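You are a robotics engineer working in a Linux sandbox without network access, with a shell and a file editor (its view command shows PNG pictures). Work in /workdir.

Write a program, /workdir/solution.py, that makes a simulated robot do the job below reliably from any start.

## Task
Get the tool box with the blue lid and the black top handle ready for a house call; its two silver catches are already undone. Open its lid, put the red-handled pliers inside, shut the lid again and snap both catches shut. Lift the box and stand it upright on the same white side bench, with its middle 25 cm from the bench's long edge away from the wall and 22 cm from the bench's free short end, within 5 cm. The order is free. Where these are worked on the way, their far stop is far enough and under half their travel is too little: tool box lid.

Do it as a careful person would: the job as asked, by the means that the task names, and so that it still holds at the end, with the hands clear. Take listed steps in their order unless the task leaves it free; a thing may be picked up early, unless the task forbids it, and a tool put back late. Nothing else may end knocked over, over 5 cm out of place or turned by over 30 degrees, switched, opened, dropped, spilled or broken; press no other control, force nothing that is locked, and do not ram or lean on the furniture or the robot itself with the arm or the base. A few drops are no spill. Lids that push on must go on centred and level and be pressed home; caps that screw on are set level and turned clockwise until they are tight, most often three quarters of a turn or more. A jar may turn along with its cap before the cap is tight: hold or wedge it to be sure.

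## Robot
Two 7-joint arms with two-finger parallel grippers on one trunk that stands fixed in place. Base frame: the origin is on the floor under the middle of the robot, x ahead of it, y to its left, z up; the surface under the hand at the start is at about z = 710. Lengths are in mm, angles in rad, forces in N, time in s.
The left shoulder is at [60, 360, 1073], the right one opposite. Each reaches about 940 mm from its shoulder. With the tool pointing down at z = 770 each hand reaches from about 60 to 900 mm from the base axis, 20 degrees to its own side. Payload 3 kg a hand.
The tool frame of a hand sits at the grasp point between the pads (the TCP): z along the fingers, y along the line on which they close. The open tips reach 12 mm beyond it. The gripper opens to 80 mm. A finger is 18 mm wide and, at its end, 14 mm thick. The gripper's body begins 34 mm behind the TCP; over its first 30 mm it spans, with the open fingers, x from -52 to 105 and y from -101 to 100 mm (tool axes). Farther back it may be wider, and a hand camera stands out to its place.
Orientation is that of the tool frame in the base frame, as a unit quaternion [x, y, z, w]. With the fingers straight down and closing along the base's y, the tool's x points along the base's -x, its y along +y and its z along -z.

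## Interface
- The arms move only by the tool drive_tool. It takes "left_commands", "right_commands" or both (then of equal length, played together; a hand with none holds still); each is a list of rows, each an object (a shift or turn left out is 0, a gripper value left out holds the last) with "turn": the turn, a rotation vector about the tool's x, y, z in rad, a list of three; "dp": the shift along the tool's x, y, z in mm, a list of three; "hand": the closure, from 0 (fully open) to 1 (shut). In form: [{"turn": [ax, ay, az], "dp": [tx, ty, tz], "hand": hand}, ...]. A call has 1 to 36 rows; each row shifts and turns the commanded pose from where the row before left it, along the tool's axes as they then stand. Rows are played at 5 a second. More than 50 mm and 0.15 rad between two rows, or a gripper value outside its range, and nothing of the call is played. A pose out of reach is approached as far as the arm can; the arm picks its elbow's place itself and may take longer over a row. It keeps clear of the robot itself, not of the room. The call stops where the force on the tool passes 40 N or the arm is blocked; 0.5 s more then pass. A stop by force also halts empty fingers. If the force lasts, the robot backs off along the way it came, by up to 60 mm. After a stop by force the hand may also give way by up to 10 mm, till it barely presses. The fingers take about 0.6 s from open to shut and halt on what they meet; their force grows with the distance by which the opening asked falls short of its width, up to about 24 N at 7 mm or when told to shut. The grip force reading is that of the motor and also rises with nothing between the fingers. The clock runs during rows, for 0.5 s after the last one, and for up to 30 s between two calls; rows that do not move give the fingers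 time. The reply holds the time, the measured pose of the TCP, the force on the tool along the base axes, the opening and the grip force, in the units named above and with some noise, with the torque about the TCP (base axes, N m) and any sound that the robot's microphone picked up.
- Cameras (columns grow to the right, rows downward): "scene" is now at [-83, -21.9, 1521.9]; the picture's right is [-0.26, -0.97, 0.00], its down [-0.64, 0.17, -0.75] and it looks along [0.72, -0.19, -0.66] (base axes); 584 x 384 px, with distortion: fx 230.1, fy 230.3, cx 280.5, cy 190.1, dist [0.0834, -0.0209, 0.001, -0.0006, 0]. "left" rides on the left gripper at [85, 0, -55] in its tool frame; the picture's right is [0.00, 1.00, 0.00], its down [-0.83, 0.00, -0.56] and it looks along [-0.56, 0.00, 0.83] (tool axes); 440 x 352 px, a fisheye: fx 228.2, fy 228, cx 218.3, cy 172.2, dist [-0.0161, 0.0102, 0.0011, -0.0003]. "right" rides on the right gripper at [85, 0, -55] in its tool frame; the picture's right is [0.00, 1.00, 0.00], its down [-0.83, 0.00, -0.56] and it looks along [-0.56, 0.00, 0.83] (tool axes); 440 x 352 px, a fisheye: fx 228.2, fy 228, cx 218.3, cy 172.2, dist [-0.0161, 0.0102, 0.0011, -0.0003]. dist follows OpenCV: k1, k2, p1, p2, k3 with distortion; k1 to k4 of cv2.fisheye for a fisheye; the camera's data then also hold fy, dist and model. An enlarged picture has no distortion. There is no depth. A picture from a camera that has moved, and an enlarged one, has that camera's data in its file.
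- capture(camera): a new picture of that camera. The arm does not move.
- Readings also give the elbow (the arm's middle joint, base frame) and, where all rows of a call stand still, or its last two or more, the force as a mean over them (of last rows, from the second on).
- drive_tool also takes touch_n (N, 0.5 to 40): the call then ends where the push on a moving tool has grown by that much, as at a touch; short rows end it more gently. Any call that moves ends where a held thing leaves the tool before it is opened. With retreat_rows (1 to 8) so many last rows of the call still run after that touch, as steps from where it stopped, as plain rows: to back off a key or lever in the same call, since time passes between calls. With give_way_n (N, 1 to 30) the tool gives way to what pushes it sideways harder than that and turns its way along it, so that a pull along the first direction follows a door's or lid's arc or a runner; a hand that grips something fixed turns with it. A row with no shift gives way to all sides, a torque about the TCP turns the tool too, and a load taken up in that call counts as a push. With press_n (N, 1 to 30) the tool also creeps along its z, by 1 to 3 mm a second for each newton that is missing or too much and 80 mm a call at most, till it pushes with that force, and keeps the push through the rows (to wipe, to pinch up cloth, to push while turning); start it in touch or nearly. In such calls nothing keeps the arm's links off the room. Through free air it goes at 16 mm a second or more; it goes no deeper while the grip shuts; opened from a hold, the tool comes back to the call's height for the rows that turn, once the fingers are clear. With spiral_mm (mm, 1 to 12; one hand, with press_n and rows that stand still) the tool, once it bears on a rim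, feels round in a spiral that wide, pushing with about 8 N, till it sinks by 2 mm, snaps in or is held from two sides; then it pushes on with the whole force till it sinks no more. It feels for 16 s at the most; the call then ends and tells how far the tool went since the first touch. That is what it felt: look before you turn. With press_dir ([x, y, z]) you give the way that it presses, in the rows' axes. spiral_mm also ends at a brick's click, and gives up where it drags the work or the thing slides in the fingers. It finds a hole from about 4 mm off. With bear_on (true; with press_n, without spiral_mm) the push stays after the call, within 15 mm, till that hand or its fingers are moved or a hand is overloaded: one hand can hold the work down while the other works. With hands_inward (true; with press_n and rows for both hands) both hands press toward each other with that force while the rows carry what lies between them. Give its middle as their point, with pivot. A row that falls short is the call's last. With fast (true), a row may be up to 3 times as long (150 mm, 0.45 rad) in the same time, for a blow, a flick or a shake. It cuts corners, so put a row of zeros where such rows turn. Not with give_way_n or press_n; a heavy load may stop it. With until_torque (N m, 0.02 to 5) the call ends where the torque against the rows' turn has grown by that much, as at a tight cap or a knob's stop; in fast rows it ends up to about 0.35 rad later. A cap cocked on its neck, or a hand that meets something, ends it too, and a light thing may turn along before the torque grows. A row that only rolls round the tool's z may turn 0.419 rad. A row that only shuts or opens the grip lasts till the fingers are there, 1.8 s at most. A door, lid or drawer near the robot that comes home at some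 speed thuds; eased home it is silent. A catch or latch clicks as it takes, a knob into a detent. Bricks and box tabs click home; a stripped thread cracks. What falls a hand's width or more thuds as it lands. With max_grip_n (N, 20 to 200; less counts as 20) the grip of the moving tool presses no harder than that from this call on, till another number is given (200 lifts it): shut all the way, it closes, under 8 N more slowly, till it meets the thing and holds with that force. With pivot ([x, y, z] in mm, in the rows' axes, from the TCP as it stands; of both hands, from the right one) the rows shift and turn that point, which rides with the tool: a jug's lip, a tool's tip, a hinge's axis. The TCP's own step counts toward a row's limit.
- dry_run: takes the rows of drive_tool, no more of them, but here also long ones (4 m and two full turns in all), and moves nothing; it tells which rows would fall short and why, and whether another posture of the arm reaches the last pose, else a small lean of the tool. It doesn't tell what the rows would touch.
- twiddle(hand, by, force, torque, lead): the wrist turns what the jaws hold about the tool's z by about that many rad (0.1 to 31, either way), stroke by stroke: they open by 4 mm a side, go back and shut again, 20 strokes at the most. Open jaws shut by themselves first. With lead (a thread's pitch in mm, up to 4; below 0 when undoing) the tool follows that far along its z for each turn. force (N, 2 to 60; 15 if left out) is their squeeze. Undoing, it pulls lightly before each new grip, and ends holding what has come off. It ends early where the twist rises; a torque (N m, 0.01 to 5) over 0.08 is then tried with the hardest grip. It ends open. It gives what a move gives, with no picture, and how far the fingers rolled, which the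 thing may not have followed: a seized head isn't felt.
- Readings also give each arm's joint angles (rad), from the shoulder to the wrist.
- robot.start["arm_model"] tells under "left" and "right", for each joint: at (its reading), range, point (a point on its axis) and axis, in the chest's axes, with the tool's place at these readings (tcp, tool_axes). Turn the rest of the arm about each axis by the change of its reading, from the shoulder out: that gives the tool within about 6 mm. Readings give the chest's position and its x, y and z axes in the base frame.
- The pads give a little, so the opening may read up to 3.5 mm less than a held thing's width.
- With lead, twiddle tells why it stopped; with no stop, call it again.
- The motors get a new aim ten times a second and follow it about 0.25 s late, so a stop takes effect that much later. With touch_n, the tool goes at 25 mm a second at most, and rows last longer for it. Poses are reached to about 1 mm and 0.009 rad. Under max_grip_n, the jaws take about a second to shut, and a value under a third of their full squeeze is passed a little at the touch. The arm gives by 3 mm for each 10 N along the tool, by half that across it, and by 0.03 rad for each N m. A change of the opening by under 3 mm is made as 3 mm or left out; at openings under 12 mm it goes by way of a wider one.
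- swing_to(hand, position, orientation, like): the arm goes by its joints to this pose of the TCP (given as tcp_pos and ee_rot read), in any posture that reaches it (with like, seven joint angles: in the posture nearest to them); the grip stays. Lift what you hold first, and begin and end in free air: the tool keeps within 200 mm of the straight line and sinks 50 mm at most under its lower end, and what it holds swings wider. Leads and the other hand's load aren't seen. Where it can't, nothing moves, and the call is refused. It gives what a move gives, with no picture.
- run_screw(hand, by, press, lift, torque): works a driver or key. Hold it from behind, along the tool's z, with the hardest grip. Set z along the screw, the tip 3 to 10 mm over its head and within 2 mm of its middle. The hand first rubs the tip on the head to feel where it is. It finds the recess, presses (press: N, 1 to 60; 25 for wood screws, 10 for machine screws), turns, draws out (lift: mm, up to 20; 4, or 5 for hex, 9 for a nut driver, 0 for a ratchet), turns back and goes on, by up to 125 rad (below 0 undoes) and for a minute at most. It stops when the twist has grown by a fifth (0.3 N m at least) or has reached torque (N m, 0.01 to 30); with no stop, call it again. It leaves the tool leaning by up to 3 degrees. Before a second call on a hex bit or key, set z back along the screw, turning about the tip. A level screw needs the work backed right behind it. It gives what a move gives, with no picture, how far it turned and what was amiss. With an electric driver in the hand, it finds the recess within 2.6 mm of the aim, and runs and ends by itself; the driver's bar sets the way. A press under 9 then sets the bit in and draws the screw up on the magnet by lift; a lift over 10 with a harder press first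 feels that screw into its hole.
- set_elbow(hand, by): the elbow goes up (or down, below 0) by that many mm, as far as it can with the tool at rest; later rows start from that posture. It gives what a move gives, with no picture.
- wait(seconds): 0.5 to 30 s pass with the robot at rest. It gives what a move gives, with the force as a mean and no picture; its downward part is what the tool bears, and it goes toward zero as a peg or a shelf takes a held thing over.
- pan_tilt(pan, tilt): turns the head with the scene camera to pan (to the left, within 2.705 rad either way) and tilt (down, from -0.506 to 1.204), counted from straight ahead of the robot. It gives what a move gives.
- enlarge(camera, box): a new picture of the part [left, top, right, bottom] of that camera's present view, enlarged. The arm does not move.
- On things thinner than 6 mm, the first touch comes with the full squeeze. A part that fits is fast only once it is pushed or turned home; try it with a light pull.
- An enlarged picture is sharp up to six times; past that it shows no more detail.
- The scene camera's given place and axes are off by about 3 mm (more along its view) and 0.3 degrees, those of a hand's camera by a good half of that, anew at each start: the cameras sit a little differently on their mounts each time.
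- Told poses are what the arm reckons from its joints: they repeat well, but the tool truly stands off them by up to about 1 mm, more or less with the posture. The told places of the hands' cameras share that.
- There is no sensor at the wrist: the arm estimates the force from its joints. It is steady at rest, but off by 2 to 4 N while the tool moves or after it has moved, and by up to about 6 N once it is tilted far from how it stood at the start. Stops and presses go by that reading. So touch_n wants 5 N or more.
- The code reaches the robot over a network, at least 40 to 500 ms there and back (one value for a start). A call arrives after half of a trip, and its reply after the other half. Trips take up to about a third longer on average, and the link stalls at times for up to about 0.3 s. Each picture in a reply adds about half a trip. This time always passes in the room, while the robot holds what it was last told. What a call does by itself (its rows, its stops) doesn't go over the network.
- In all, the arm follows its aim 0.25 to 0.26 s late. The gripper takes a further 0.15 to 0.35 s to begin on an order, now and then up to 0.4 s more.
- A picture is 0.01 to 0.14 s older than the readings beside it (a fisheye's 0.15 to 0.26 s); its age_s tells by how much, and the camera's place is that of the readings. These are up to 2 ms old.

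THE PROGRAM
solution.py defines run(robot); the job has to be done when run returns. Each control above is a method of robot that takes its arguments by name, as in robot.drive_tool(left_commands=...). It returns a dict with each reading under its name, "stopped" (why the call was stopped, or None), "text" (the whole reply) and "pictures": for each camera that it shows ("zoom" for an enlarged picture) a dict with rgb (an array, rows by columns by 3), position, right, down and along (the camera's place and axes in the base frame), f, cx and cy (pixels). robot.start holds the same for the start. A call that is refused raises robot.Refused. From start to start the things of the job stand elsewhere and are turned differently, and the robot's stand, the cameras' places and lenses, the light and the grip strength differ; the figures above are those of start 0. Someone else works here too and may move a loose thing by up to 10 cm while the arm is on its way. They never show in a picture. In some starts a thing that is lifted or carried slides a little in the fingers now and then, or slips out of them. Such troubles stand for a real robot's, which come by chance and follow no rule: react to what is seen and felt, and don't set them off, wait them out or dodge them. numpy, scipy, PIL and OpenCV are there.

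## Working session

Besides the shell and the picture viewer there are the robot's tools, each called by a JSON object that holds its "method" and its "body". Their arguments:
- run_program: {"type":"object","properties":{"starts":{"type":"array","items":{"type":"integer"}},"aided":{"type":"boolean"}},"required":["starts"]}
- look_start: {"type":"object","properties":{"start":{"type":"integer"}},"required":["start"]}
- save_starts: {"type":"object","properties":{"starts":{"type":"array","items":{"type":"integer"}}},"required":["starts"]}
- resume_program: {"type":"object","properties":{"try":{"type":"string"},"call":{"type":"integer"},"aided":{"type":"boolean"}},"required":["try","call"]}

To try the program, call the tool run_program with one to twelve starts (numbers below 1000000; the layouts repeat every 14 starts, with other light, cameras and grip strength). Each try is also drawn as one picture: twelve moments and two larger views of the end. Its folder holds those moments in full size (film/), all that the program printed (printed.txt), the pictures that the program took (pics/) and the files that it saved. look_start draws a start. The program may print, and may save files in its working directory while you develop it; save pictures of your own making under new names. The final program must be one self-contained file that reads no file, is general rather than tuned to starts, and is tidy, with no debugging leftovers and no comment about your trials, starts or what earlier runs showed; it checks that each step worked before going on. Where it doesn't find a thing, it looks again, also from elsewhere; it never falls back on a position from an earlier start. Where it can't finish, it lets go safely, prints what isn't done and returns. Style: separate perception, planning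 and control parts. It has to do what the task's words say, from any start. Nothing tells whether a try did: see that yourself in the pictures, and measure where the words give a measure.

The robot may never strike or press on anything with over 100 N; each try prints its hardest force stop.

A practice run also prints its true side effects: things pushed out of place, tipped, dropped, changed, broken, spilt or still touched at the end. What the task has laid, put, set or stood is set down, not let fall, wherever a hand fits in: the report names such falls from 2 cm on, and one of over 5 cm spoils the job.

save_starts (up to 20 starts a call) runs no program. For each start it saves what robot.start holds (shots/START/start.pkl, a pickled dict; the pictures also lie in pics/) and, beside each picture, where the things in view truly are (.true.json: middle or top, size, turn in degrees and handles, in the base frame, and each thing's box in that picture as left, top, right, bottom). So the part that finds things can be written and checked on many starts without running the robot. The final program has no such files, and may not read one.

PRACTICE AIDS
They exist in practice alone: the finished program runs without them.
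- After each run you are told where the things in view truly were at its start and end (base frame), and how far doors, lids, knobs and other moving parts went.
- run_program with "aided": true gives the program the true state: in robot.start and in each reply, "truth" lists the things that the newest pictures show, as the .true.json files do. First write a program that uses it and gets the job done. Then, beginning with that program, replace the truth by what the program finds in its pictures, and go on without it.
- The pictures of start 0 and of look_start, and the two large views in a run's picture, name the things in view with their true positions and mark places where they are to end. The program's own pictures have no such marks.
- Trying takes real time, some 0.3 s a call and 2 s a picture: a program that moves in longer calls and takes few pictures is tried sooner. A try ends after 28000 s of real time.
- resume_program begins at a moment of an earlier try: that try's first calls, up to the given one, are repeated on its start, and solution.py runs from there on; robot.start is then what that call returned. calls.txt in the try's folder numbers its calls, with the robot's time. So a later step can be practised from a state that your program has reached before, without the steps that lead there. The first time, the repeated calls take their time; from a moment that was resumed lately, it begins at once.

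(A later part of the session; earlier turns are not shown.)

```bash
cd /workdir && for d in runs/040_start*; do echo $d; grep -h "gap 5\|click'\|stopped\|thud" $d/log.txt | cut -c1-110; done
```

```text
runs/040_start121
  gap 57.0 gf 18.0
  [67] drive_tool ['heard: click'] {'l': 80.0, 'r': 80.0}
  [106] drive_tool ['heard: click'] {'l': 54.9, 'r': 80.0}
  gap 54.9 gf 18.5
runs/040_start124
  [48] drive_tool ['heard: click'] {'l': 55.4, 'r': 79.9}
  gap 55.4 gf 17.2
  gap 56.8 gf 17.3
runs/040_start126
  gap 56.8 gf 20.5
  [54] drive_tool ['heard: click'] {'l': 53.2, 'r': 80.0}
  gap 56.3 gf 20.3
  [108] drive_tool ['heard: click', 'stopped in row 4 (right hand): the held thing left the tool; the commande
Could not 1 stopped in row 4 (right hand): the held thing left the tool; the commanded pose is now the measure
runs/040_start128
  gap 56.8 gf 19.0
  [60] drive_tool ['heard: click'] {'l': 79.9, 'r': 79.9}
  [104] drive_tool ['heard: click'] {'l': 79.9, 'r': 54.7}
  gap 54.7 gf 18.0
runs/040_start130
  gap 56.8 gf 17.1
  [114] drive_tool ['heard: click'] {'l': 55.8, 'r': 79.9}
  gap 55.8 gf 18.8
runs/040_start131
  [51] drive_tool ['heard: click'] {'l': 54.8, 'r': 79.9}
  gap 54.8 gf 18.1
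  gap 59.6 gf 17.3
```

```bash
cd /workdir && cat mk.sh && wc -l src/* && ls runs | tail -20
```

```text
#!/bin/bash
cd /workdir
cat src/a_geom.py src/b_perc.py src/c_plan.py src/c_ways.py src/d_ctrl.py src/e_job.py > solution.py
if [ "$1" != final ]; then
python3 - <<'P'
s=open('solution.py').read()
for a,b in (("    return vary(numbers * (1, 1, 0, 1, 1))","    fit_box.last = numbers, (blue, crosswise)\n"),
            ("    return angle if best >","    fit_catch.last = best\n"),
            ("    return replace(scene, pliers=flat_pose(*pose[:2, 3]","    find_pliers.last = [round(float(fit[0]), 2) for fit in fits]\n"),
            ("    return inverse(tool) @ pose if","    find_held_pliers.last = [round(float(fit[0]), 2) for fit in fits]\n")):
    assert s.count(a)==1,a
    s=s.replace(a,b+a)
open('solution.py','w').write(s)
P
cat dev/dbg.py dev/hook.py "$@" >> solution.py; fi
python3 -c "import ast;ast.parse(open('solution.py').read())"
  176 src/a_geom.py
  565 src/b_perc.py
  255 src/c_plan.py
  247 src/c_ways.py
   90 src/d_ctrl.py
  258 src/e_job.py
 1591 total
038_start12
038_start5
039_start120
039_start121
039_start122
039_start123
039_start124
039_start125
039_start126
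039_start127
039_start128
039_start129
039_start130
039_start131
040_start121
040_start124
040_start126
040_start128
040_start130
040_start131
```

```bash
cd /workdir && cat src/e_job.py
```

```text
# ------------------------------------------------------------------------------------------------
# The job
# ------------------------------------------------------------------------------------------------
SPEED, FEELING_SPEED, GENTLE_SPEED = 65.0, 25.0, 10.0
DRAG_FORCE = 14.0
ATTEMPTS = 12

# The openings that tell that the jaws hold the right thing.
TAB_GAPS, CATCH_GAPS, BAR_GAPS = ((width - 5, width + 4) for width in (TAB_WIDTH, CATCH_WIDTH, BAR_WIDTH))
PLIERS_GAPS, TAB_FACE_GAPS, ANY_GAP = (PLIERS_WIDTH - 12, PLIERS_WIDTH + 4), (4, 14), (-1, FULL_GAP)


def poses_of(way):
    return [pose for pose, _ in way]


class Job:
    """The steps of the job, each of which checks its result, and what they have got done."""

    def __init__(self, robot):
        self.planner = Planner(robot.start)
        self.control = Control(robot, self.planner)
        self.eyes = Eyes(self.control, robot.start)
        self.scene = NOWHERE
        self.aside = None                   # where the pliers lie along the box, once they are in it
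        self.latched = set()
        self.placed = False

    def steps_left(self):
        stowed = self.aside is not None
        steps = [(self.scene is NOWHERE, "find the tool box", self.survey),
                 (not stowed and self.scene.pliers is None, "find the pliers", self.find_pliers),
                 (not stowed and self.scene.lid < LID_STAYS, "open the lid", self.open_lid),
                 (not stowed, "put the pliers in", self.stow_pliers),
                 (not stowed or self.scene.lid > 0, "shut the lid", self.shut_lid),
                 (-1 not in self.latched, "snap the left catch", partial(self.latch, -1)),
                 (1 not in self.latched, "snap the right catch", partial(self.latch, 1)),
                 (not self.placed, "carry the box to its place", self.carry)]
        return [(name, step) for due, name, step in steps if due]

    # ---- Moves that all steps share
    def park(self):
        for hand in sorted(HANDS, key=lambda hand: -self.control.tool(hand)[2, 3]):
            self.control.park(hand, self.scene)

    def go_to(self, plan):
        if plan is None:
            raise Failed("neither arm can get there")
        self.control.park(other_hand(plan.hand), self.scene)
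        self.control.swing(plan.hand, plan.postures[0], self.scene)
        return plan.hand

    def can_follow(self, hand, way):
        way = [(self.control.tool(hand), way[0][1]), *way]
        return self.planner.follow(hand, way, self.control.joints(other_hand(hand)), self.control.joints(hand))

    def reach(self, make_way, options, look):
        """Brings a hand to where a way begins. Gives it, the way as seen from there, and its option."""
        for _ in range(4):
            plan = self.planner.choose(make_way, self.scene, options)
            hand = self.go_to(plan)
            self.scene = look(hand, self.scene)
            way = make_way(self.scene, plan.option)
            if distance(self.control.tool(hand), way[0][0]) < 25:
                if self.can_follow(hand, way):
                    return hand, way, plan.option
                options = [option for option in options if option is not plan.option]
        raise Failed("the hand found no way from where it looked")

    def follow(self, hand, poses, speed=SPEED, **options):
        if not self.control.move(hand, poses, speed, **options):
            raise Failed(self.control.reply["stopped"] or "a pose was out of reach")

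    @contextmanager
    def holding(self, hand, way, widths):
        """Grasps where the way says, and lets go afterwards; if it fails, where the thing was taken."""
        grasp = way[1][0]
        try:
            self.follow(hand, [way[0][0], grasp @ shift(z=-45)])
            self.control.move(hand, [grasp], FEELING_SPEED, touch_n=10)
            if distance(self.control.tool(hand), grasp) > 5:
                raise Failed("the fingers met something on the way to their hold")
            if not widths[0] < self.control.grip(hand, 0) < widths[1]:
                raise Failed("the jaws missed their hold")
            yield
        except Failed:
            self.control.call("wait", seconds=1)
            if 5 < self.control.gap(hand) < FULL_GAP - 3:
                self.put_back(hand, way)
            raise
        finally:
            self.control.grip(hand, FULL_GAP)
            back = self.control.aim[hand] @ inverse(way[-2][0]) @ way[-1][0]
            self.control.move(hand, [back], SPEED)

    def put_back(self, hand, way):
        poses = densify(poses_of(way[1:-1]), 10, 0.1)
        passed = np.argmin([distance(pose, self.control.tool(hand)) for pose in poses])
        self.control.move(hand, poses[passed::-1], FEELING_SPEED, touch_n=20)

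    def recover(self):
        """Clears the view and finds the box again."""
        self.park()
        if self.scene is not NOWHERE:
            self.scene = replace(self.eyes.box_from_afar(self.scene), pliers=None)

    # ---- The steps
    def survey(self):
        self.park()
        self.scene = self.eyes.bench_under_box(self.eyes.shut_box())

    def find_pliers(self):
        """Looks from the head, and then from above: into the open box and over the bench."""
        found = self.eyes.pliers_from_afar(self.scene)
        if found and is_in_box(found, found.pliers):
            found = None
        points = [self.scene.box[:3, 3]] + [apply(self.scene.bench, (250, y, 0)) for y in (200, 550)]
        while points and not found:
            point = points.pop(0)
            plan = self.planner.choose(partial(looking_way, point), self.scene, LOOK_OPTIONS)
            if plan:
                view = self.eyes.view(self.go_to(plan))
                self.aside = pliers_in_box(view, self.scene) if self.scene.lid > LID_STAYS else None
                if self.aside is not None:
                    return
                found = find_pliers(view, self.scene, point, 400)
        if not found:
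            raise Failed("the pliers were not found")
        self.scene = found

    def make_pliers_handy(self, opened):
        """Moves the pliers, unless they can be stowed in the opened box from where they lie."""
        for _ in range(3):
            if are_handy(self.planner, opened):
                return
            options = shift_options(self.planner, opened)
            if self.planner.choose(shift_way, self.scene, options):
                self.shift_pliers(options)
                return
            self.drag_pliers()
            opened = replace(opened, pliers=self.scene.pliers, spread=self.scene.spread)
        raise Failed("the pliers are not free to be taken")

    def shift_pliers(self, options):
        hand, way, (place, *_) = self.reach(shift_way, options, self.eyes.pliers_from_hand)
        with self.holding(hand, way, PLIERS_GAPS):
            self.follow(hand, poses_of(way[2:-2]))
            self.control.move(hand, [way[-2][0]], GENTLE_SPEED, touch_n=6)
        self.scene = self.eyes.pliers_from_hand(hand, replace(self.scene, pliers=place))

    def drag_pliers(self):
        hand, way, (place, *_) = self.reach(drag_way, drag_options(self.scene), self.eyes.pliers_from_hand)
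        above, first, last, _ = poses_of(way)
        self.control.grip(hand, 0)
        self.control.move(hand, [above, first @ shift(z=-30)], SPEED)
        self.control.move(hand, [first @ shift(z=6)], FEELING_SPEED, touch_n=6)
        if distance(self.control.tool(hand), first) < 8:
            self.control.rub(hand, last[:3, 3] - first[:3, 3], DRAG_FORCE, FEELING_SPEED)
        self.control.move(hand, [self.control.aim[hand] @ shift(z=-distance(above, first))], SPEED)
        self.control.grip(hand, FULL_GAP)
        self.scene = self.eyes.pliers_from_hand(hand, replace(self.scene, pliers=place))

    def open_lid(self):
        opened = with_lid_open(self.planner, self.scene)
        self.make_pliers_handy(opened)
        if distance(opened.box, self.scene.box) > 1:
            self.pull_box(distance(opened.box, self.scene.box) + 6)
            return
        hand, way, _ = self.reach(opening_way, LID_OPTIONS, self.eyes.box_from_hand)
        with self.holding(hand, way, TAB_GAPS):
            self.follow(hand, poses_of(way[2:-2]))
            self.control.move(hand, [way[-2][0]], FEELING_SPEED, touch_n=10)
            self.scene = way[-1][1]
        self.scene = self.eyes.box_from_hand(hand, self.scene)

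    def pull_box(self, length):
        hand, way, _ = self.reach(partial(pulling_way, length), PULL_OPTIONS, self.eyes.box_from_hand)
        with self.holding(hand, way, TAB_FACE_GAPS):
            self.follow(hand, poses_of(way[2:-1]), FEELING_SPEED)
            self.scene = way[-1][1]
        self.scene = self.eyes.box_from_hand(hand, self.scene)

    def stow_pliers(self):
        self.make_pliers_handy(self.scene)
        hand, way, (aside, about, _) = self.reach(stow_way, STOW_OPTIONS, self.eyes.pliers_from_hand)
        poses, taken = poses_of(way), inverse(pliers_grip())
        risen = next(i for i in range(2, len(poses)) if poses[i][2, 3] > BENCH_Z + HIGH)
        with self.holding(hand, way, PLIERS_GAPS):
            self.follow(hand, poses[2:risen + 1])
            hanging = apply(poses[risen] @ self.eyes.held_pliers(hand, taken), PLIERS_BULK[:, :3])
            if hanging[:, 2].min() < BENCH_Z + RIM_Z + 15:
                raise Failed("the pliers hang too low to pass the rim")
            self.follow(hand, poses[risen + 1:-2])
            along = apply(inverse(self.eyes.held_pliers(hand, taken)), (0, 0, 8))[0]
            down = stowed_pose(self.scene, aside, about) @ pliers_grip(np.clip(along, HOLD - 10, HOLD + 14))
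            self.follow(hand, [raised(down, HIGH - FLOOR_Z)])
            self.follow(hand, [raised(down, 20)], FEELING_SPEED, touch_n=10)
            self.control.move(hand, [raised(down, -2)], GENTLE_SPEED, touch_n=6)
        self.aside = pliers_in_box(self.eyes.view(hand), self.scene)
        if self.aside is None:
            raise Failed("the pliers are not seen in the box")

    def shut_lid(self):
        hand, way, _ = self.reach(shutting_way, LID_OPTIONS, self.eyes.box_from_hand)
        with self.holding(hand, way, TAB_GAPS):
            self.follow(hand, poses_of(way[2:-2]))
            self.control.move(hand, [raised(way[-2][0], -3)], GENTLE_SPEED / 2, touch_n=10)
            self.scene = way[-1][1]
        self.scene = self.eyes.box_from_hand(hand, self.scene)

    def latch(self, side):
        look = partial(self.eyes.catch_from_hand, side)
        clicks = self.control.clicks
        if self.scene.catch(side) > 2 * CATCH_UP:
            hand, way, _ = self.reach(partial(swing_way, side), SWING_OPTIONS, look)
            with self.holding(hand, way, CATCH_GAPS):
                self.follow(hand, poses_of(way[2:-1]), 40)
                self.scene = way[-1][1]
        hand, way, _ = self.reach(partial(squeeze_way, side), SQUEEZE_OPTIONS, look)
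        with self.holding(hand, way, ANY_GAP):
            if self.control.clicks == clicks:
                for pose in poses_of(way[2:-1]):
                    self.follow(hand, [pose], GENTLE_SPEED)
        if self.control.clicks == clicks:
            self.scene = look(hand, self.scene)
            if self.scene.catch(side) > CATCH_UP / 2:
                raise Failed("the catch did not snap")
        self.scene = self.scene.with_catch(side, 0.0)
        self.latched.add(side)

    def carry(self):
        hand, way, _ = self.reach(partial(carry_way, self.aside), CARRY_OPTIONS, self.eyes.box_from_hand)
        with self.holding(hand, way, BAR_GAPS):
            self.follow(hand, poses_of(way[2:-2]))
            self.control.move(hand, [raised(way[-2][0], -3)], GENTLE_SPEED, touch_n=20)
            self.scene = way[-1][1]
        self.recover()
        self.placed = distance(self.scene.box, goal_pose(self.scene, False)) < 25
        if not self.placed:
            raise Failed("the box is not in its place")


def run(robot):
    job, attempts = Job(robot), Counter()
    while steps := job.steps_left():
        name, step = steps[0]
        attempts[name] += 1
        if attempts[name] > ATTEMPTS:
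            print("Not done:", ", ".join(name for name, _ in steps))
            return
        try:
            step()
        except Failed as failure:
            print(f"Could not {name}: {failure}")
            with suppress(Failed):
                job.recover()
    print("The tool box is packed, latched and in its place.")
```

```bash
cd /workdir && cat src/c_ways.py
```

```text
# ------------------------------------------------------------------------------------------------
# Planning: the tool's ways
#
# A way is a list of (pose, scene): the place to look from, the grasp, the poses with the jaws shut,
# and the place to draw back to. Each kind has a list of options for the planner to choose from.
# ------------------------------------------------------------------------------------------------
def facing(pitch):
    """The tool pointing at the box's front and down by pitch, with the jaws level, camera below."""
    return turn("y", 90 - pitch) @ turn("x", 180)


def pinch(box, point, pitch, roll, corner=-1):
    """A pinch on a point of the box with one corner of the pads, about which the part can turn."""
    return box @ shift(*point) @ facing(pitch) @ shift(-6 * corner, 0, 3 - TIP) @ turn("z", roll)


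def with_ends(held, look_from, draw_back):
    """The way that comes to the first of the poses along the tool, and leaves the last one so."""
    (first, before), (last, after) = held[0], held[-1]
    return [(first @ shift(z=-look_from), replace(before, load=None)), *held,
            (last @ shift(z=-draw_back), replace(after, load=None))]


def spaced(begin, end, step):
    return np.linspace(begin, end, 1 + max(1, int(np.ceil(abs(end - begin) / step))))


# ---- The lid, held by the two ends of its tab
LID_OPTIONS = [(pitches, roll, look_from) for look_from in (150, 90) for roll in (0, 180)
               for pitches in ((55, 80), (45, 65), (25, 60), (45, 45), (25, 45), (25, 30))]
LID_STAYS = 90.0                            # from here on the lid stays open by itself
WALL_MARGIN = 10.0


def lid_way(scenes, option):
    (shut, wide), roll, look_from = option
    held = [(pinch(scene.box, apply(lid_pose(scene.lid), TAB - (1, 0, 1.5)),
                   shut + (wide - shut) * scene.lid / LID_OPEN, roll, -1 if shut > 30 else 1), scene)
            for scene in scenes]
    return with_ends(held, look_from, 70)


def opening_way(scene, option):
    return lid_way([replace(scene, lid=angle) for angle in spaced(scene.lid, LID_OPEN - 1, 8)], option)


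def shutting_way(scene, option):
    return lid_way([replace(scene, lid=angle) for angle in (*spaced(scene.lid, 4, 8), 0.0)], option)


PULL_OPTIONS = [(pitch, swivel, roll) for pitch in (3, 12) for swivel in (0, -20, 20) for roll in (90, -90)]


def pulling_way(length, scene, option):
    """Draws the box forward with its tab held by the faces, a little high so as not to bear down on it."""
    pitch, swivel, roll = option
    grip = (shift(HALF_DEPTH + 2 + abs(swivel) / 7 + pitch / 5, 0, TAB[2] + 2) @ facing(pitch) @ turn("x", swivel)
            @ turn("z", roll) @ shift(z=-TIP))
    boxes = [scene.box @ shift(pull) for pull in spaced(0, length, 30)]
    return with_ends([(box @ grip, replace(scene, box=box)) for box in boxes], 90, 70)


def with_lid_open(planner, scene):
    """The scene with the lid open, the box being drawn forward as far as lid and hand need for it."""
    for pull in range(0, 160, 10):
        opened = replace(scene, box=scene.box @ shift(pull), lid=LID_OPEN)
        points = np.vstack([corners(part) for _, part in box_parts(opened)])
        room = (scene.free_length, BENCH_DEPTH) - apply(inverse(scene.bench), points)[:, :2].max(axis=0)
        if room.min() > WALL_MARGIN and planner.is_easy(shutting_way, opened, LID_OPTIONS):
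            return opened
    raise Failed("there is no room for the lid to open")


# ---- The catches: swung up by their sides, then squeezed home against the lid's top
SWING_OPTIONS = [(pitch, roll, look_from) for look_from in (130, 80) for roll in (0, 180) for pitch in (50, 40, 62)]
SQUEEZE_OPTIONS = [(pitch, swivel, roll) for swivel in (0, -20, 20, -35, 35) for pitch in (33, 26)
                   for roll in (90, -90)]
CATCH_UP = 7.0                              # where a catch begins to resist
ROCK = 4.0
THUMB_DEPTH = 9.0                           # how far the finger reaches under its thumb piece


def swing_way(side, scene, option):
    pitch, roll, look_from = option
    held = [(pinch(scene.box, apply(catch_pose(side, angle), (6, 0, 40)), pitch, roll),
             scene.with_catch(side, angle)) for angle in spaced(scene.catch(side), CATCH_UP, 10)]
    return with_ends(held, look_from, 70)


def squeeze_way(side, scene, option):
    """One finger under the catch's thumb piece and one on the lid, so that the box feels no push.

    The hand then rocks about the finger on the lid, which adds to the squeeze on a stiff catch.
    """
    pitch, swivel, roll = option
    sine, cosine = np.sin(np.radians(pitch)), np.cos(np.radians(pitch))
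    thumb = apply(catch_pose(side, CATCH_UP), (18.5, 0, 41))
    rise = LID_Z - thumb[2]
    on_lid = thumb + (-(THUMB_DEPTH + rise * sine) / cosine, 0, rise)
    across = np.array([-sine, 0, cosine])
    middle = on_lid - across * ((on_lid - thumb) @ across / 2 - 1)
    pose = shift(*middle) @ facing(pitch) @ turn("x", swivel) @ turn("z", roll) @ shift(z=-TIP)
    rocked = shift(*on_lid + 1.5 * across) @ turn("y", ROCK) @ shift(*-on_lid) @ pose
    return with_ends([(scene.box @ each, scene) for each in (pose, rocked, pose)], 100, 70)


# ---- The pliers, held across their handles
HOLD = 24.0                                 # so far behind their middle, the hand fits into the box with them
LOW, HIGH = 20.0, RIM_Z + 100               # they are carried low, and over the rim with room to sag
STOW_OPTIONS = [(aside, about, detour) for detour in ("none", "early", "late") for aside in (0, -35, 35, -70, 70)
                for about in (0, 180)]


def pliers_grip(along=HOLD, roll=180, lean=0):
    """The tool's pose on the pliers; with a roll of 180 the camera is over their head."""
    return shift(along, 0, TIP + 3 + abs(lean) / 12) @ turn("y", lean) @ turn("x", 180) @ turn("z", roll)


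def jaws_span(scene, along):
    """Whether the open jaws go over both handles at that place."""
    x, y, _ = handle_centres(scene.spread).T
    return 2 * (np.abs(y) + PLIERS_HANDLES[:, 3])[x < along + FINGER_WIDTH / 2].max() < FULL_GAP - 7


def room_for(scene, place, spheres):
    """The gap from spheres in the frame of a place on the bench to the box, the wall and the clutter."""
    return (gap_to_blocks(apply(place, spheres[:, :3]), box_blocks(scene) + room_blocks(scene)[1:3])
            - spheres[:, 3]).min()


def room_for_hand(scene, place):
    """The gap that is left round a hand that holds the pliers at a place."""
    return min(room_for(scene, place @ pliers_grip(), HAND_SPHERES), room_for(scene, place, PLIERS_BULK))


def is_well_on_bench(scene, place):
    return apply(inverse(scene.bench) @ place, PLIERS_BULK[:, :3])[:, :2].min() > 30


def pliers_way(scene, places, grip, draw_back):
    """Lifts the pliers and takes them through places, the last of which is where they are laid."""
    loaded = replace(scene, load=inverse(grip))
    held = [(scene.pliers @ grip, scene), (raised(scene.pliers, LOW) @ grip, scene)]
    return with_ends(held + [(place @ grip, loaded) for place in places], 125, draw_back)


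def stowed_pose(scene, aside, about):
    """The pliers lie across the box, for only so does the hand fit in."""
    return scene.box @ shift(0, aside, FLOOR_Z) @ turn("z", about)


def stow_way(scene, option):
    aside, about, detour = option
    target = stowed_pose(scene, aside, about)
    x, y, _ = apply(inverse(scene.box), scene.pliers[:3, 3])
    clear_of_lid = apply(scene.box, (max(x / 2, 70), y, 0))
    turned = {"none": [], "early": [target], "late": [scene.pliers]}[detour]
    track = densify([scene.pliers, *(flat_pose(*clear_of_lid[:2], heading(pose)) for pose in turned),
                     raised(target, -FLOOR_Z)], 35, 0.3)
    rise = next(i for i, place in enumerate(track[1:]) if room_for_hand(scene, place) < 50)
    places = [raised(place, LOW) for place in track[1:rise + 1]] + [raised(place, HIGH) for place in track[rise:]]
    return pliers_way(scene, places + [target], pliers_grip(), HIGH)


def are_handy(planner, opened):
    """Whether the pliers can be stowed in the opened box from where they lie."""
    return (jaws_span(opened, HOLD) and not is_in_box(opened, opened.pliers)
            and planner.is_easy(stow_way, opened, STOW_OPTIONS))


def handy_places(scene):
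    """Poses for the pliers on the open part of the bench with room for the hand, the nearest first."""
    places = []
    for x, y, angle in itertools.product((110, 200, 290), (100, 180, 260), (0, 45, -45, 90, -90, 135, -135, 180)):
        place = flat_pose(*apply(scene.bench, (x, y, 0))[:2], heading(scene.pliers) + angle)
        if room_for_hand(scene, place) > 25 and is_well_on_bench(scene, place):
            places.append((distance(place, scene.pliers) + 2 * abs(angle), len(places), place))
    return [place for *_, place in sorted(places)]


def shift_way(scene, option):
    target, lean, along, roll = option
    return pliers_way(scene, [raised(target, LOW), target], pliers_grip(along, roll, lean), 125)


def shift_options(planner, opened):
    """Options for shift_way that leave the pliers where they can be stowed in the opened box."""
    places = (place for place in handy_places(opened)
              if planner.is_easy(stow_way, replace(opened, pliers=place), STOW_OPTIONS[:10]))
    holds = [along for along in (HOLD, 38, 0, -12) if jaws_span(opened, along)][:3]
    return list(itertools.product(itertools.islice(places, 6), (0, -25, 25), holds, (180, 0)))


def drag_way(scene, option):
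    """Slides the pliers out of a place too tight for the jaws, with the shut fingertips on them."""
    target, spot, angle, lean = option
    hand = turn("z", angle) @ turn("x", 180) @ turn("y", -lean) @ shift(-7 * np.sign(lean), 0, -TIP)
    return with_ends([(shift(*apply(place, spot)) @ hand, scene) for place in (scene.pliers, target)], 125, 125)


def drag_options(scene):
    """Options for drag_way that win the most room and don't scrape the pliers along anything."""
    least = min(room_for(scene, scene.pliers, PLIERS_BULK), 10) - 1
    targets = []
    for length, angle in itertools.product((60, 100, 140, 180), range(0, 360, 30)):
        target = shift(*length * (scene.box @ turn("z", angle))[:3, 0]) @ scene.pliers
        if is_well_on_bench(scene, target) and all(room_for(scene, place, PLIERS_BULK) > least
                                                   for place in densify([scene.pliers, target], 15, 1)):
            targets.append((length / 5 - min(room_for_hand(scene, target), 40), len(targets), target))
    spots = [(PLIERS_PIVOT + 3, 0, 12), *handle_centres(scene.spread)[10::len(ALONG_HANDLE)] + (0, 0, 7)]
    angles = heading(scene.box) + np.arange(0, 360, 90)
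    return list(itertools.product([target for *_, target in sorted(targets)[:3]], spots, angles, (20, -35)))


# ---- Looking down with a hand's camera
LOOK_OPTIONS = [(lean, angle) for lean in (34, 15) for angle in range(0, 360, 60)]


def looking_way(point, scene, option):
    lean, angle = option
    camera = flat_pose(*point[:2], angle) @ turn("x", 180) @ turn("y", lean - 34) @ shift(z=-420)
    return [(camera @ turn("y", 34) @ shift(-85, 0, 55), scene)]


# ---- The box, carried by its handle
CARRY_OPTIONS = [(squared, tilt, roll) for tilt in (0, 12, -12, 25, -25) for squared in (True, False)
                 for roll in (90, -90)]
CARRY_HEIGHT = 35.0
PLIERS_SHARE = 0.2                          # of the packed box's weight


def goal_pose(scene, squared):
    angle = heading(inverse(scene.bench) @ scene.box)
    return scene.bench @ shift(*GOAL) @ turn("z", 90 * round(angle / 90) if squared else angle)


def carry_way(aside, scene, option):
    """aside tells where the pliers lie in the box, so that the handle is taken over the balance."""
    squared, tilt, roll = option
    grip = shift(0, PLIERS_SHARE * aside, BAR_Z - 2) @ turn("x", 180 + tilt) @ turn("z", roll)
    goal = goal_pose(scene, squared)
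    boxes = densify([scene.box, raised(scene.box, CARRY_HEIGHT)], 20, 0.1)[:-1]
    boxes += densify([raised(scene.box, CARRY_HEIGHT), raised(goal, CARRY_HEIGHT)], 25, 0.1) + [goal]
    return with_ends([(box @ grip, replace(scene, box=box)) for box in boxes], 110, 90)
```

```bash
cd /workdir && cat src/d_ctrl.py; cat dev/x33.py; cat dev/hook.py
```

```text
# ------------------------------------------------------------------------------------------------
# Control
# ------------------------------------------------------------------------------------------------
class Control:
    """Moves the robot and keeps its latest readings and the poses that it was told to hold."""

    def __init__(self, robot, planner):
        self.robot, self.planner = robot, planner
        self.reply = dict(robot.start)
        self.aim = {hand: self.tool(hand) for hand in HANDS}
        self.clicks = 0

    def call(self, name, **arguments):
        try:
            reply = getattr(self.robot, name)(**arguments)
        except self.robot.Refused as refusal:
            raise Failed(f"{name} was refused: {refusal}")
        self.reply.update(reply)
        self.clicks += reply["text"].count("click")
        return reply

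    def tool(self, hand):
        pose = shift(*self.reply[hand + "_tcp_pos"])
        pose[:3, :3] = Rotation.from_quat(self.reply[hand + "_ee_rot"]).as_matrix()
        return pose

    def joints(self, hand):
        return np.array(self.reply[hand + "_joint angles"])

    def gap(self, hand):
        return self.reply[hand + "_finger_gap"]

    def picture(self, camera, frame=None):
        if frame:
            return self.call("enlarge", camera=camera, box=frame)["pictures"]["zoom"]
        self.call("wait", seconds=0.5)
        return self.call("capture", camera=camera)["pictures"][camera]

    def turn_head(self, pan, tilt):
        self.call("pan_tilt", pan=float(pan), tilt=float(tilt))

    def grip(self, hand, gap):
        rows = [{"hand": float(np.clip(1 - gap / FULL_GAP, 0, 1))}, {}, {}]
        self.call("drive_tool", **{hand + "_commands": rows})
        return self.gap(hand)

    def move(self, hand, poses, speed, **options):
        """Drives the tool through poses, at mm/s. Tells whether it got to the end."""
        dense = densify([self.aim[hand]] + list(poses), speed / 5, min(0.1, speed / 500))
        for first in range(0, len(dense) - 1, 36):
            part = dense[first:first + 37]
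            rows = [{"dp": (inverse(a) @ b)[:3, 3].tolist(), "turn": rotation_between(a, b).tolist()}
                    for a, b in zip(part, part[1:])]
            reply = self.call("drive_tool", **{hand + "_commands": rows}, **options)
            if reply["stopped"] or "out of reach" in reply["text"]:
                self.aim[hand] = self.tool(hand)
                return False
            self.aim[hand] = part[-1]
        return True

    def rub(self, hand, offset, force, speed):
        """Bears down with the tool and moves it by an offset, in the base frame."""
        down = (-self.tool(hand)[2, :3]).tolist()
        self.call("drive_tool", **{hand + "_commands": [{}] * 5}, press_n=force, press_dir=down)
        self.move(hand, [shift(*offset) @ self.aim[hand]], speed, press_n=force, press_dir=down)
        self.aim[hand] = self.tool(hand)

    def swing(self, hand, posture, scene):
        """Takes the arm through free air into a posture."""
        arm = self.planner.arms[hand]
        if np.abs(posture - self.joints(hand)).max() < 0.03:
            return
        stops = self.planner.swing(hand, self.joints(hand), posture, scene, self.joints(other_hand(hand)))
        if stops is None:
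            raise Failed(f"there is no free way for the {hand} arm")
        for stop in stops:
            begin = self.joints(hand)
            count = int(np.ceil(np.abs((stop - begin) * (1, 1, 1, 1, 0.6, 0.6, 0.4)).max() / 0.7))
            for q in np.linspace(begin, stop, count + 1)[1:]:
                pose = arm.forward(q)[0][0]
                reply = self.call("swing_to", hand=hand, position=pose[:3, 3].tolist(), like=q.tolist(),
                                  orientation=Rotation.from_matrix(pose[:3, :3]).as_quat().tolist())
                self.aim[hand] = self.tool(hand) if reply["stopped"] else pose
                if reply["stopped"]:
                    raise Failed(f"the {hand} arm was stopped: {reply['stopped']}")

    def park(self, hand, scene):
        self.swing(hand, self.planner.parked[hand], scene)

def run(robot):
    job=Job(robot); job.survey(); c=job.control
    for h in HANDS: c.call('drive_tool',**{h+'_commands':[{'hand':0.0},{'dp':[0,0,1]}]},max_grip_n=20)
    for side in SIDES:
        try: job.latch(side)
        except Failed as f: print('Could not',side,f); job.recover()
    print('Could clicks',c.clicks)

# ---- dev hook: logs estimates against the truth, saves views
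import os, builtins
def print(*a):
    line=' '.join(str(x) for x in a)
    with open('log.txt','a') as f: f.write(line+'\n')
    if line.startswith(('Could','Not done','The tool box')) or 'thud' in line: builtins.print(line[:200])
_LOG={'n':0,'truth':{},'i':None}
def _err(a,b):
    if b is None: return 'none'
    r=inverse(a)@b; return f"{r[0,3]:.1f},{r[1,3]:.1f},{heading(r):.1f}deg"
_call=Control.call
def call(self,name,**k):
    r=_call(self,name,**k); _LOG['truth'].update(true_things(r)); _LOG['c']=self
    extra=[l for l in r['text'].split('\n') if l.startswith(('stopped','heard')) or 'out of reach' in l]
    if extra: print(f"  [{r['time_s']:.0f}] {name}", [e[:110] for e in extra],{h[0]:r[h+'_finger_gap'] for h in HANDS})
    return r
Control.call=call
_view=Eyes.view
def view(self,camera,frame=None):
    v=_view(self,camera,frame); _LOG['n']+=1; v.n=_LOG['n']; v.camera=camera; v.cal=True; v.tool=self.control.tool(camera) if camera in HANDS else None
    return v
Eyes.view=view
def _save(kind,v,*args):
    d=dict(v.__dict__); d['rgb']=v.rgb.astype(np.float16); d.pop('red')
    pickle.dump((d,[a.__dict__ if isinstance(a,Scene) else a for a in args],dict(_LOG['truth'])),open(f'{v.n:02d}_{kind}.pkl','wb'))
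def _tb():
    t=_LOG['truth']; return true_box(t) if 'left tool box catch' in t and 'right tool box catch' in t else None
_fit_box=fit_box
def fit_box(v,sc,*a):
    r=_fit_box(v,sc,*a); _save('box',v,sc); t=_LOG['truth']; B=_tb()
    print(f" #{v.n} {v.camera} box {np.round(fit_box.last[1],2).tolist()} dz {fit_box.last[0][2]:.1f}",'FAIL' if not r else f"lid {r.lid:.1f}",'' if B is None else f"prior {_err(B,sc.box)} fit {_err(B,r.box if r else None)} true lid {t.get('tool box lid',{}).get('now')}")
    return r
_fit_catch=fit_catch
def fit_catch(v,sc,side):
    r=_fit_catch(v,sc,side); _save('catch',v,sc,side); t=_LOG['truth'].get(('left','right')[side>0]+' tool box catch',{})
    print(f" #{v.n} catch {side} {r and round(r,1)} q {fit_catch.last:.2f} true {t.get('now')}"); return r
_find_pliers=find_pliers
def find_pliers(v,*a):
    find_pliers.last=None; r=_find_pliers(v,*a); _save('pliers',v,*a); t=_LOG['truth']
    print(f" #{v.n} {v.camera} pliers {find_pliers.last}",_err(true_pliers(t),r.pliers if r else None) if 'pliers' in t else '', r and f"at {apply(inverse(r.box),r.pliers[:3,3])[:2]} {heading(inverse(r.box)@r.pliers):.0f} spread {r.spread:.0f}"); return r
_find_held=find_held_pliers
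def find_held_pliers(v,tool,load):
    find_held_pliers.last=None; r=_find_held(v,tool,load); _save('held',v,tool,load); t=_LOG['truth'].get('pliers',{})
    d=None if r is None else inverse(load)@r
    print(f" #{v.n} held {find_held_pliers.last}",None if d is None else (d[:3,3],np.degrees(rotation_between(np.eye(4),d))),'true tilt',t.get('tilt')); return r
_choose=Planner.choose
_goto=Job.go_to
def go_to(self,plan):
    if plan: print(f"[{self.control.reply['time_s']:.0f}] plan {plan.hand} {plan.cost:.1f}",[o for o in plan.option if not isinstance(o,np.ndarray)])
    return _goto(self,plan)
Job.go_to=go_to
_grip=Control.grip
def grip(self,h,g):
    r=_grip(self,h,g)
    if g==0: print(f"  gap {r} gf {self.reply[h+'_gripper_force']}")
    return r
Control.grip=grip

_pib=pliers_in_box
def pliers_in_box(v,sc):
    r=_pib(v,sc); _save('inbox',v,sc); print(f" #{v.n} in box {r}",_LOG['truth'].get('pliers')); return r
```

```bash
cd /workdir && for s in 124 130 131 126 121 128; do echo == $s; cat runs/040_start$s/log.txt; done; ls runs/040_start124 runs/040_start124/*/ | head -80
```

```text
== 124
 #2 scene box [0.99, 0.92] dz -3.1 lid 0.0 prior 1.3,9.9,1.1deg fit -0.4,-1.1,0.0deg true lid -0.0
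[15] plan left 0.5 [50, 0, 130]
 #4 left box [0.99, 0.92] dz 0.8 lid 0.0 prior -0.4,-1.1,0.0deg fit -1.9,-0.9,0.4deg true lid -0.0
 #4 catch -1 90 q 0.94 true 90.0
  gap 36.0 gf 21.0
[37] plan left 0.4 [33, 0, -90]
 #5 left box [0.99, 0.97] dz 0.2 lid 0.0 prior -2.1,-0.9,0.1deg fit -1.3,-0.5,-0.1deg true lid -0.0
 #5 catch -1 11 q 0.97 true 11.1
  [48] drive_tool ['heard: click'] {'l': 55.4, 'r': 79.9}
  gap 55.4 gf 17.2
[52] plan right 0.5 [62, 0, 130]
 #6 right box [0.95, 0.85] dz 1.3 lid 0.0 prior -1.3,-0.5,-0.1deg fit -0.6,0.0,-0.4deg true lid -0.0
 #6 catch 1 90 q 0.91 true 90.0
  gap 36.0 gf 21.0
[79] plan right 0.4 [33, 0, 90]
 #7 right box [0.94, 0.84] dz 0.4 lid 0.0 prior -0.9,0.2,-0.3deg fit -0.7,1.8,-0.3deg true lid -0.0
 #7 catch 1 12 q 0.93 true 11.2
  gap 56.8 gf 17.3
 #8 right box [0.96, 0.91] dz 0.7 lid 0.0 prior 3.6,2.1,-0.7deg fit -0.2,1.1,-0.0deg true lid -0.0
 #8 catch 1 6 q 0.92 true 5.2
Could not 1 the catch did not snap
 #10 scene box [1.0, 0.93] dz -3.1 lid 0.0 prior 1.9,7.7,-0.0deg fit -0.6,-1.4,-0.0deg true lid -0.0
Could clicks 1
== 130
 #2 scene box [0.83, 0.55] dz -1.5 lid 0.0 prior 5.3,-6.6,-2.1deg fit -2.3,-6.2,-0.3deg true lid -0.0
[14] plan right 0.5 [62, 0, 130]
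 #4 right box [0.76, 0.73] dz 0.0 lid 0.0 prior -2.3,-6.2,-0.3deg fit 0.4,0.8,0.0deg true lid -0.0
 #4 catch -1 90 q 0.93 true 90.0
  gap 36.0 gf 20.8
[36] plan left 0.4 [33, 0, 90]
 #5 left box [0.87, 0.79] dz 0.6 lid 0.0 prior -0.1,-0.1,0.0deg fit 1.6,2.6,-0.4deg true lid -0.0
 #5 catch -1 12 q 0.94 true 11.9
  gap 56.8 gf 17.1
 #6 left box [0.73, 0.72] dz 0.3 lid 0.0 prior 5.9,2.2,-0.1deg fit 1.9,3.1,-0.6deg true lid -0.0
 #6 catch -1 6 q 0.93 true 5.2
Could not -1 the catch did not snap
 #8 scene box [0.83, 0.55] dz -1.4 lid 0.0 prior 6.4,-5.4,-0.6deg fit -2.1,-6.0,-0.3deg true lid -0.0
[74] plan left 0.5 [62, 0, 130]
 #9 left box [0.67, 0.77] dz 1.8 lid 0.0 prior -2.1,-6.0,-0.3deg fit 0.0,2.1,-0.4deg true lid -0.0
 #9 catch 1 90 q 0.93 true 90.0
  gap 36.0 gf 21.0
[102] plan left 0.4 [33, 0, 90]
 #10 left box [0.9, 0.82] dz 1.5 lid 0.0 prior -0.5,1.2,-0.4deg fit -0.1,2.8,-0.4deg true lid -0.0
 #10 catch 1 11 q 0.93 true 11.8
  [114] drive_tool ['heard: click'] {'l': 55.8, 'r': 79.9}
  gap 55.8 gf 18.8
Could clicks 1
== 131
 #2 scene box [1.0, 0.99] dz -0.7 lid 0.0 prior -0.1,0.4,-2.8deg fit -1.3,-2.3,0.0deg true lid -0.0
[16] plan left 0.5 [50, 0, 130]
 #4 left box [0.96, 0.9] dz 1.5 lid 0.0 prior -1.3,-2.3,0.0deg fit -1.1,-0.9,-0.0deg true lid -0.0
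 #4 catch -1 90 q 0.94 true 90.0
  gap 35.9 gf 18.5
[38] plan left 0.4 [33, 0, -90]
 #5 left box [0.96, 0.95] dz 0.0 lid 0.0 prior -1.3,-0.2,-0.2deg fit 0.3,-2.1,-0.2deg true lid -0.0
 #5 catch -1 12 q 0.97 true 11.3
  [51] drive_tool ['heard: click'] {'l': 54.8, 'r': 79.9}
  gap 54.8 gf 18.1
[55] plan left 1.4 [62, 0, 80]
 #6 left box [0.98, 0.95] dz 1.4 lid 0.0 prior 0.3,-2.1,-0.2deg fit -1.0,-0.5,-0.2deg true lid -0.0
 #6 catch 1 90 q 0.94 true 90.0
  gap 35.9 gf 17.8
[82] plan right 0.9 [33, -35, 90]
 #7 right box [0.98, 0.94] dz -0.6 lid 0.0 prior -0.8,-0.5,0.1deg fit -0.1,-0.3,-0.1deg true lid -0.0
 #7 catch 1 10 q 0.91 true 9.4
  gap 59.6 gf 17.3
 #8 right box [0.97, 0.93] dz -0.7 lid 0.0 prior 1.1,-0.7,-0.4deg fit -0.6,-0.3,0.1deg true lid -0.0
 #8 catch 1 8 q 0.94 true 5.2
Could not 1 the catch did not snap
 #10 scene box [0.99, 0.99] dz -0.7 lid 0.0 prior -1.3,0.5,0.1deg fit -1.4,-2.4,0.1deg true lid -0.0
Could clicks 1
== 126
 #2 scene box [1.0, 1.0] dz 0.6 lid 0.0 prior -0.1,-3.3,-2.3deg fit 0.2,-3.9,0.0deg true lid -0.0
[17] plan left 0.5 [50, 0, 130]
 #4 left box [0.99, 0.96] dz 0.9 lid 0.0 prior 0.2,-3.9,0.0deg fit -0.8,1.4,-0.2deg true lid -0.0
 #4 catch -1 90 q 0.95 true 90.0
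  gap 35.9 gf 18.4
[39] plan left 0.4 [33, 0, -90]
 #5 left box [0.98, 0.98] dz 0.4 lid 0.0 prior -0.8,1.4,-0.5deg fit 0.6,0.9,-0.5deg true lid -0.0
 #5 catch -1 11 q 0.94 true 9.9
  gap 56.8 gf 20.5
  [54] drive_tool ['heard: click'] {'l': 53.2, 'r': 80.0}
[59] plan right 0.7 [40, 180, 80]
 #6 right box [1.0, 1.0] dz -0.6 lid 0.0 prior 2.0,0.9,-0.1deg fit 2.7,-0.7,0.2deg true lid -0.0
 #6 catch 1 87 q 0.84 true 90.0
  gap 35.9 gf 18.1
[89] plan right 0.6 [33, 0, -90]
 #7 right box [0.89, 0.89] dz 0.3 lid 0.0 prior 2.7,-0.7,0.2deg fit 1.0,-1.1,0.0deg true lid -0.0
 #7 catch 1 12 q 0.97 true 11.6
  gap 56.3 gf 20.3
  [108] drive_tool ['heard: click', 'stopped in row 4 (right hand): the held thing left the tool; the commanded pose is now the measured one'] {'l': 80.0, 'r': 29.1}
Could not 1 stopped in row 4 (right hand): the held thing left the tool; the commanded pose is now the measured one
 #9 scene box [0.99, 1.0] dz 0.6 lid 0.0 prior -0.5,-3.9,-0.7deg fit 0.1,-4.0,-0.1deg true lid -0.0
Could clicks 2
== 121
 #2 scene box [0.97, 0.97] dz 0.1 lid 0.0 prior 1.9,4.2,0.7deg fit 4.0,1.3,0.2deg true lid -0.0
[20] plan left 0.5 [50, 0, 130]
 #4 left box [0.99, 0.9] dz -0.5 lid 0.0 prior 4.0,1.3,0.2deg fit -0.9,1.1,0.1deg true lid -0.0
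 #4 catch -1 90 q 0.90 true 90.0
  gap 35.9 gf 19.5
[45] plan left 0.3 [33, 0, -90]
 #5 left box [0.98, 0.96] dz -0.5 lid 0.0 prior -0.7,0.5,0.0deg fit -0.2,1.0,-0.3deg true lid -0.0
 #5 catch -1 11 q 0.96 true 10.4
  gap 57.0 gf 18.0
  [67] drive_tool ['heard: click'] {'l': 80.0, 'r': 80.0}
[69] plan left 0.5 [62, 0, 130]
 #6 left box [0.86, 0.8] dz -0.2 lid 0.0 prior 3.0,0.1,0.3deg fit 0.3,-1.1,0.0deg true lid -0.0
 #6 catch 1 90 q 0.93 true 90.0
  gap 35.9 gf 19.2
[92] plan left 0.4 [33, 0, -90]
 #7 left box [0.96, 0.93] dz -0.2 lid 0.0 prior -0.3,-0.3,0.2deg fit -0.9,0.6,0.0deg true lid -0.0
 #7 catch 1 11 q 0.95 true 10.4
  [106] drive_tool ['heard: click'] {'l': 54.9, 'r': 80.0}
  gap 54.9 gf 18.5
Could clicks 2
== 128
 #2 scene box [0.82, 0.57] dz -2.7 lid 0.0 prior 0.8,-2.3,0.2deg fit -4.5,-0.2,0.1deg true lid -0.0
[16] plan left 0.4 [40, 180, 130]
 #4 left box [0.99, 0.98] dz -0.4 lid 0.0 prior -4.5,-0.2,0.1deg fit -0.1,-1.4,0.1deg true lid -0.0
 #4 catch -1 90 q 0.91 true 90.0
  gap 36.0 gf 20.4
[39] plan left 0.4 [33, 0, 90]
 #5 left box [0.97, 0.95] dz -0.5 lid 0.0 prior -0.1,0.0,0.1deg fit 0.5,0.6,-0.2deg true lid -0.0
 #5 catch -1 13 q 0.92 true 11.7
  gap 56.8 gf 19.0
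  [60] drive_tool ['heard: click'] {'l': 79.9, 'r': 79.9}
[62] plan right 0.6 [50, 0, 130]
 #6 right box [1.0, 0.99] dz -0.4 lid 0.0 prior 3.4,-0.8,0.2deg fit -1.3,0.6,0.2deg true lid -0.0
 #6 catch 1 90 q 0.93 true 90.0
  gap 36.0 gf 20.1
[91] plan right 0.4 [33, 0, 90]
 #7 right box [0.98, 0.96] dz -0.6 lid 0.0 prior -1.6,-0.9,0.0deg fit 0.7,-0.8,-0.0deg true lid -0.0
 #7 catch 1 13 q 0.95 true 11.3
  [104] drive_tool ['heard: click'] {'l': 79.9, 'r': 54.7}
  gap 54.7 gf 18.0
Could clicks 2
runs/040_start124:
02_box.pkl
04_box.pkl
04_catch.pkl
05_box.pkl
05_catch.pkl
06_box.pkl
06_catch.pkl
07_box.pkl
07_catch.pkl
08_box.pkl
08_catch.pkl
10_box.pkl
calls.txt
film
film.png
log.txt
pics
printed.txt
solution.py

runs/040_start124/film/:
00_0s.png
01_8s.png
02_17s.png
03_31s.png
04_44s.png
05_57s.png
06_62s.png
07_73s.png
08_87s.png
09_99s.png
10_111s.png
11_115s.png

runs/040_start124/pics/:
000_left.json
000_left.png
000_right.json
000_right.png
000_scene.json
000_scene.png
007_scene.json
007_scene.png
008_zoom.json
008_zoom.png
011_scene.json
011_scene.png
018_left.json
018_left.png
030_left.json
030_left.png
046_right.json
046_right.png
061_right.json
061_right.png
073_right.json
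073_right.png
080_scene.json
080_scene.png
081_zoom.json
081_zoom.png
```

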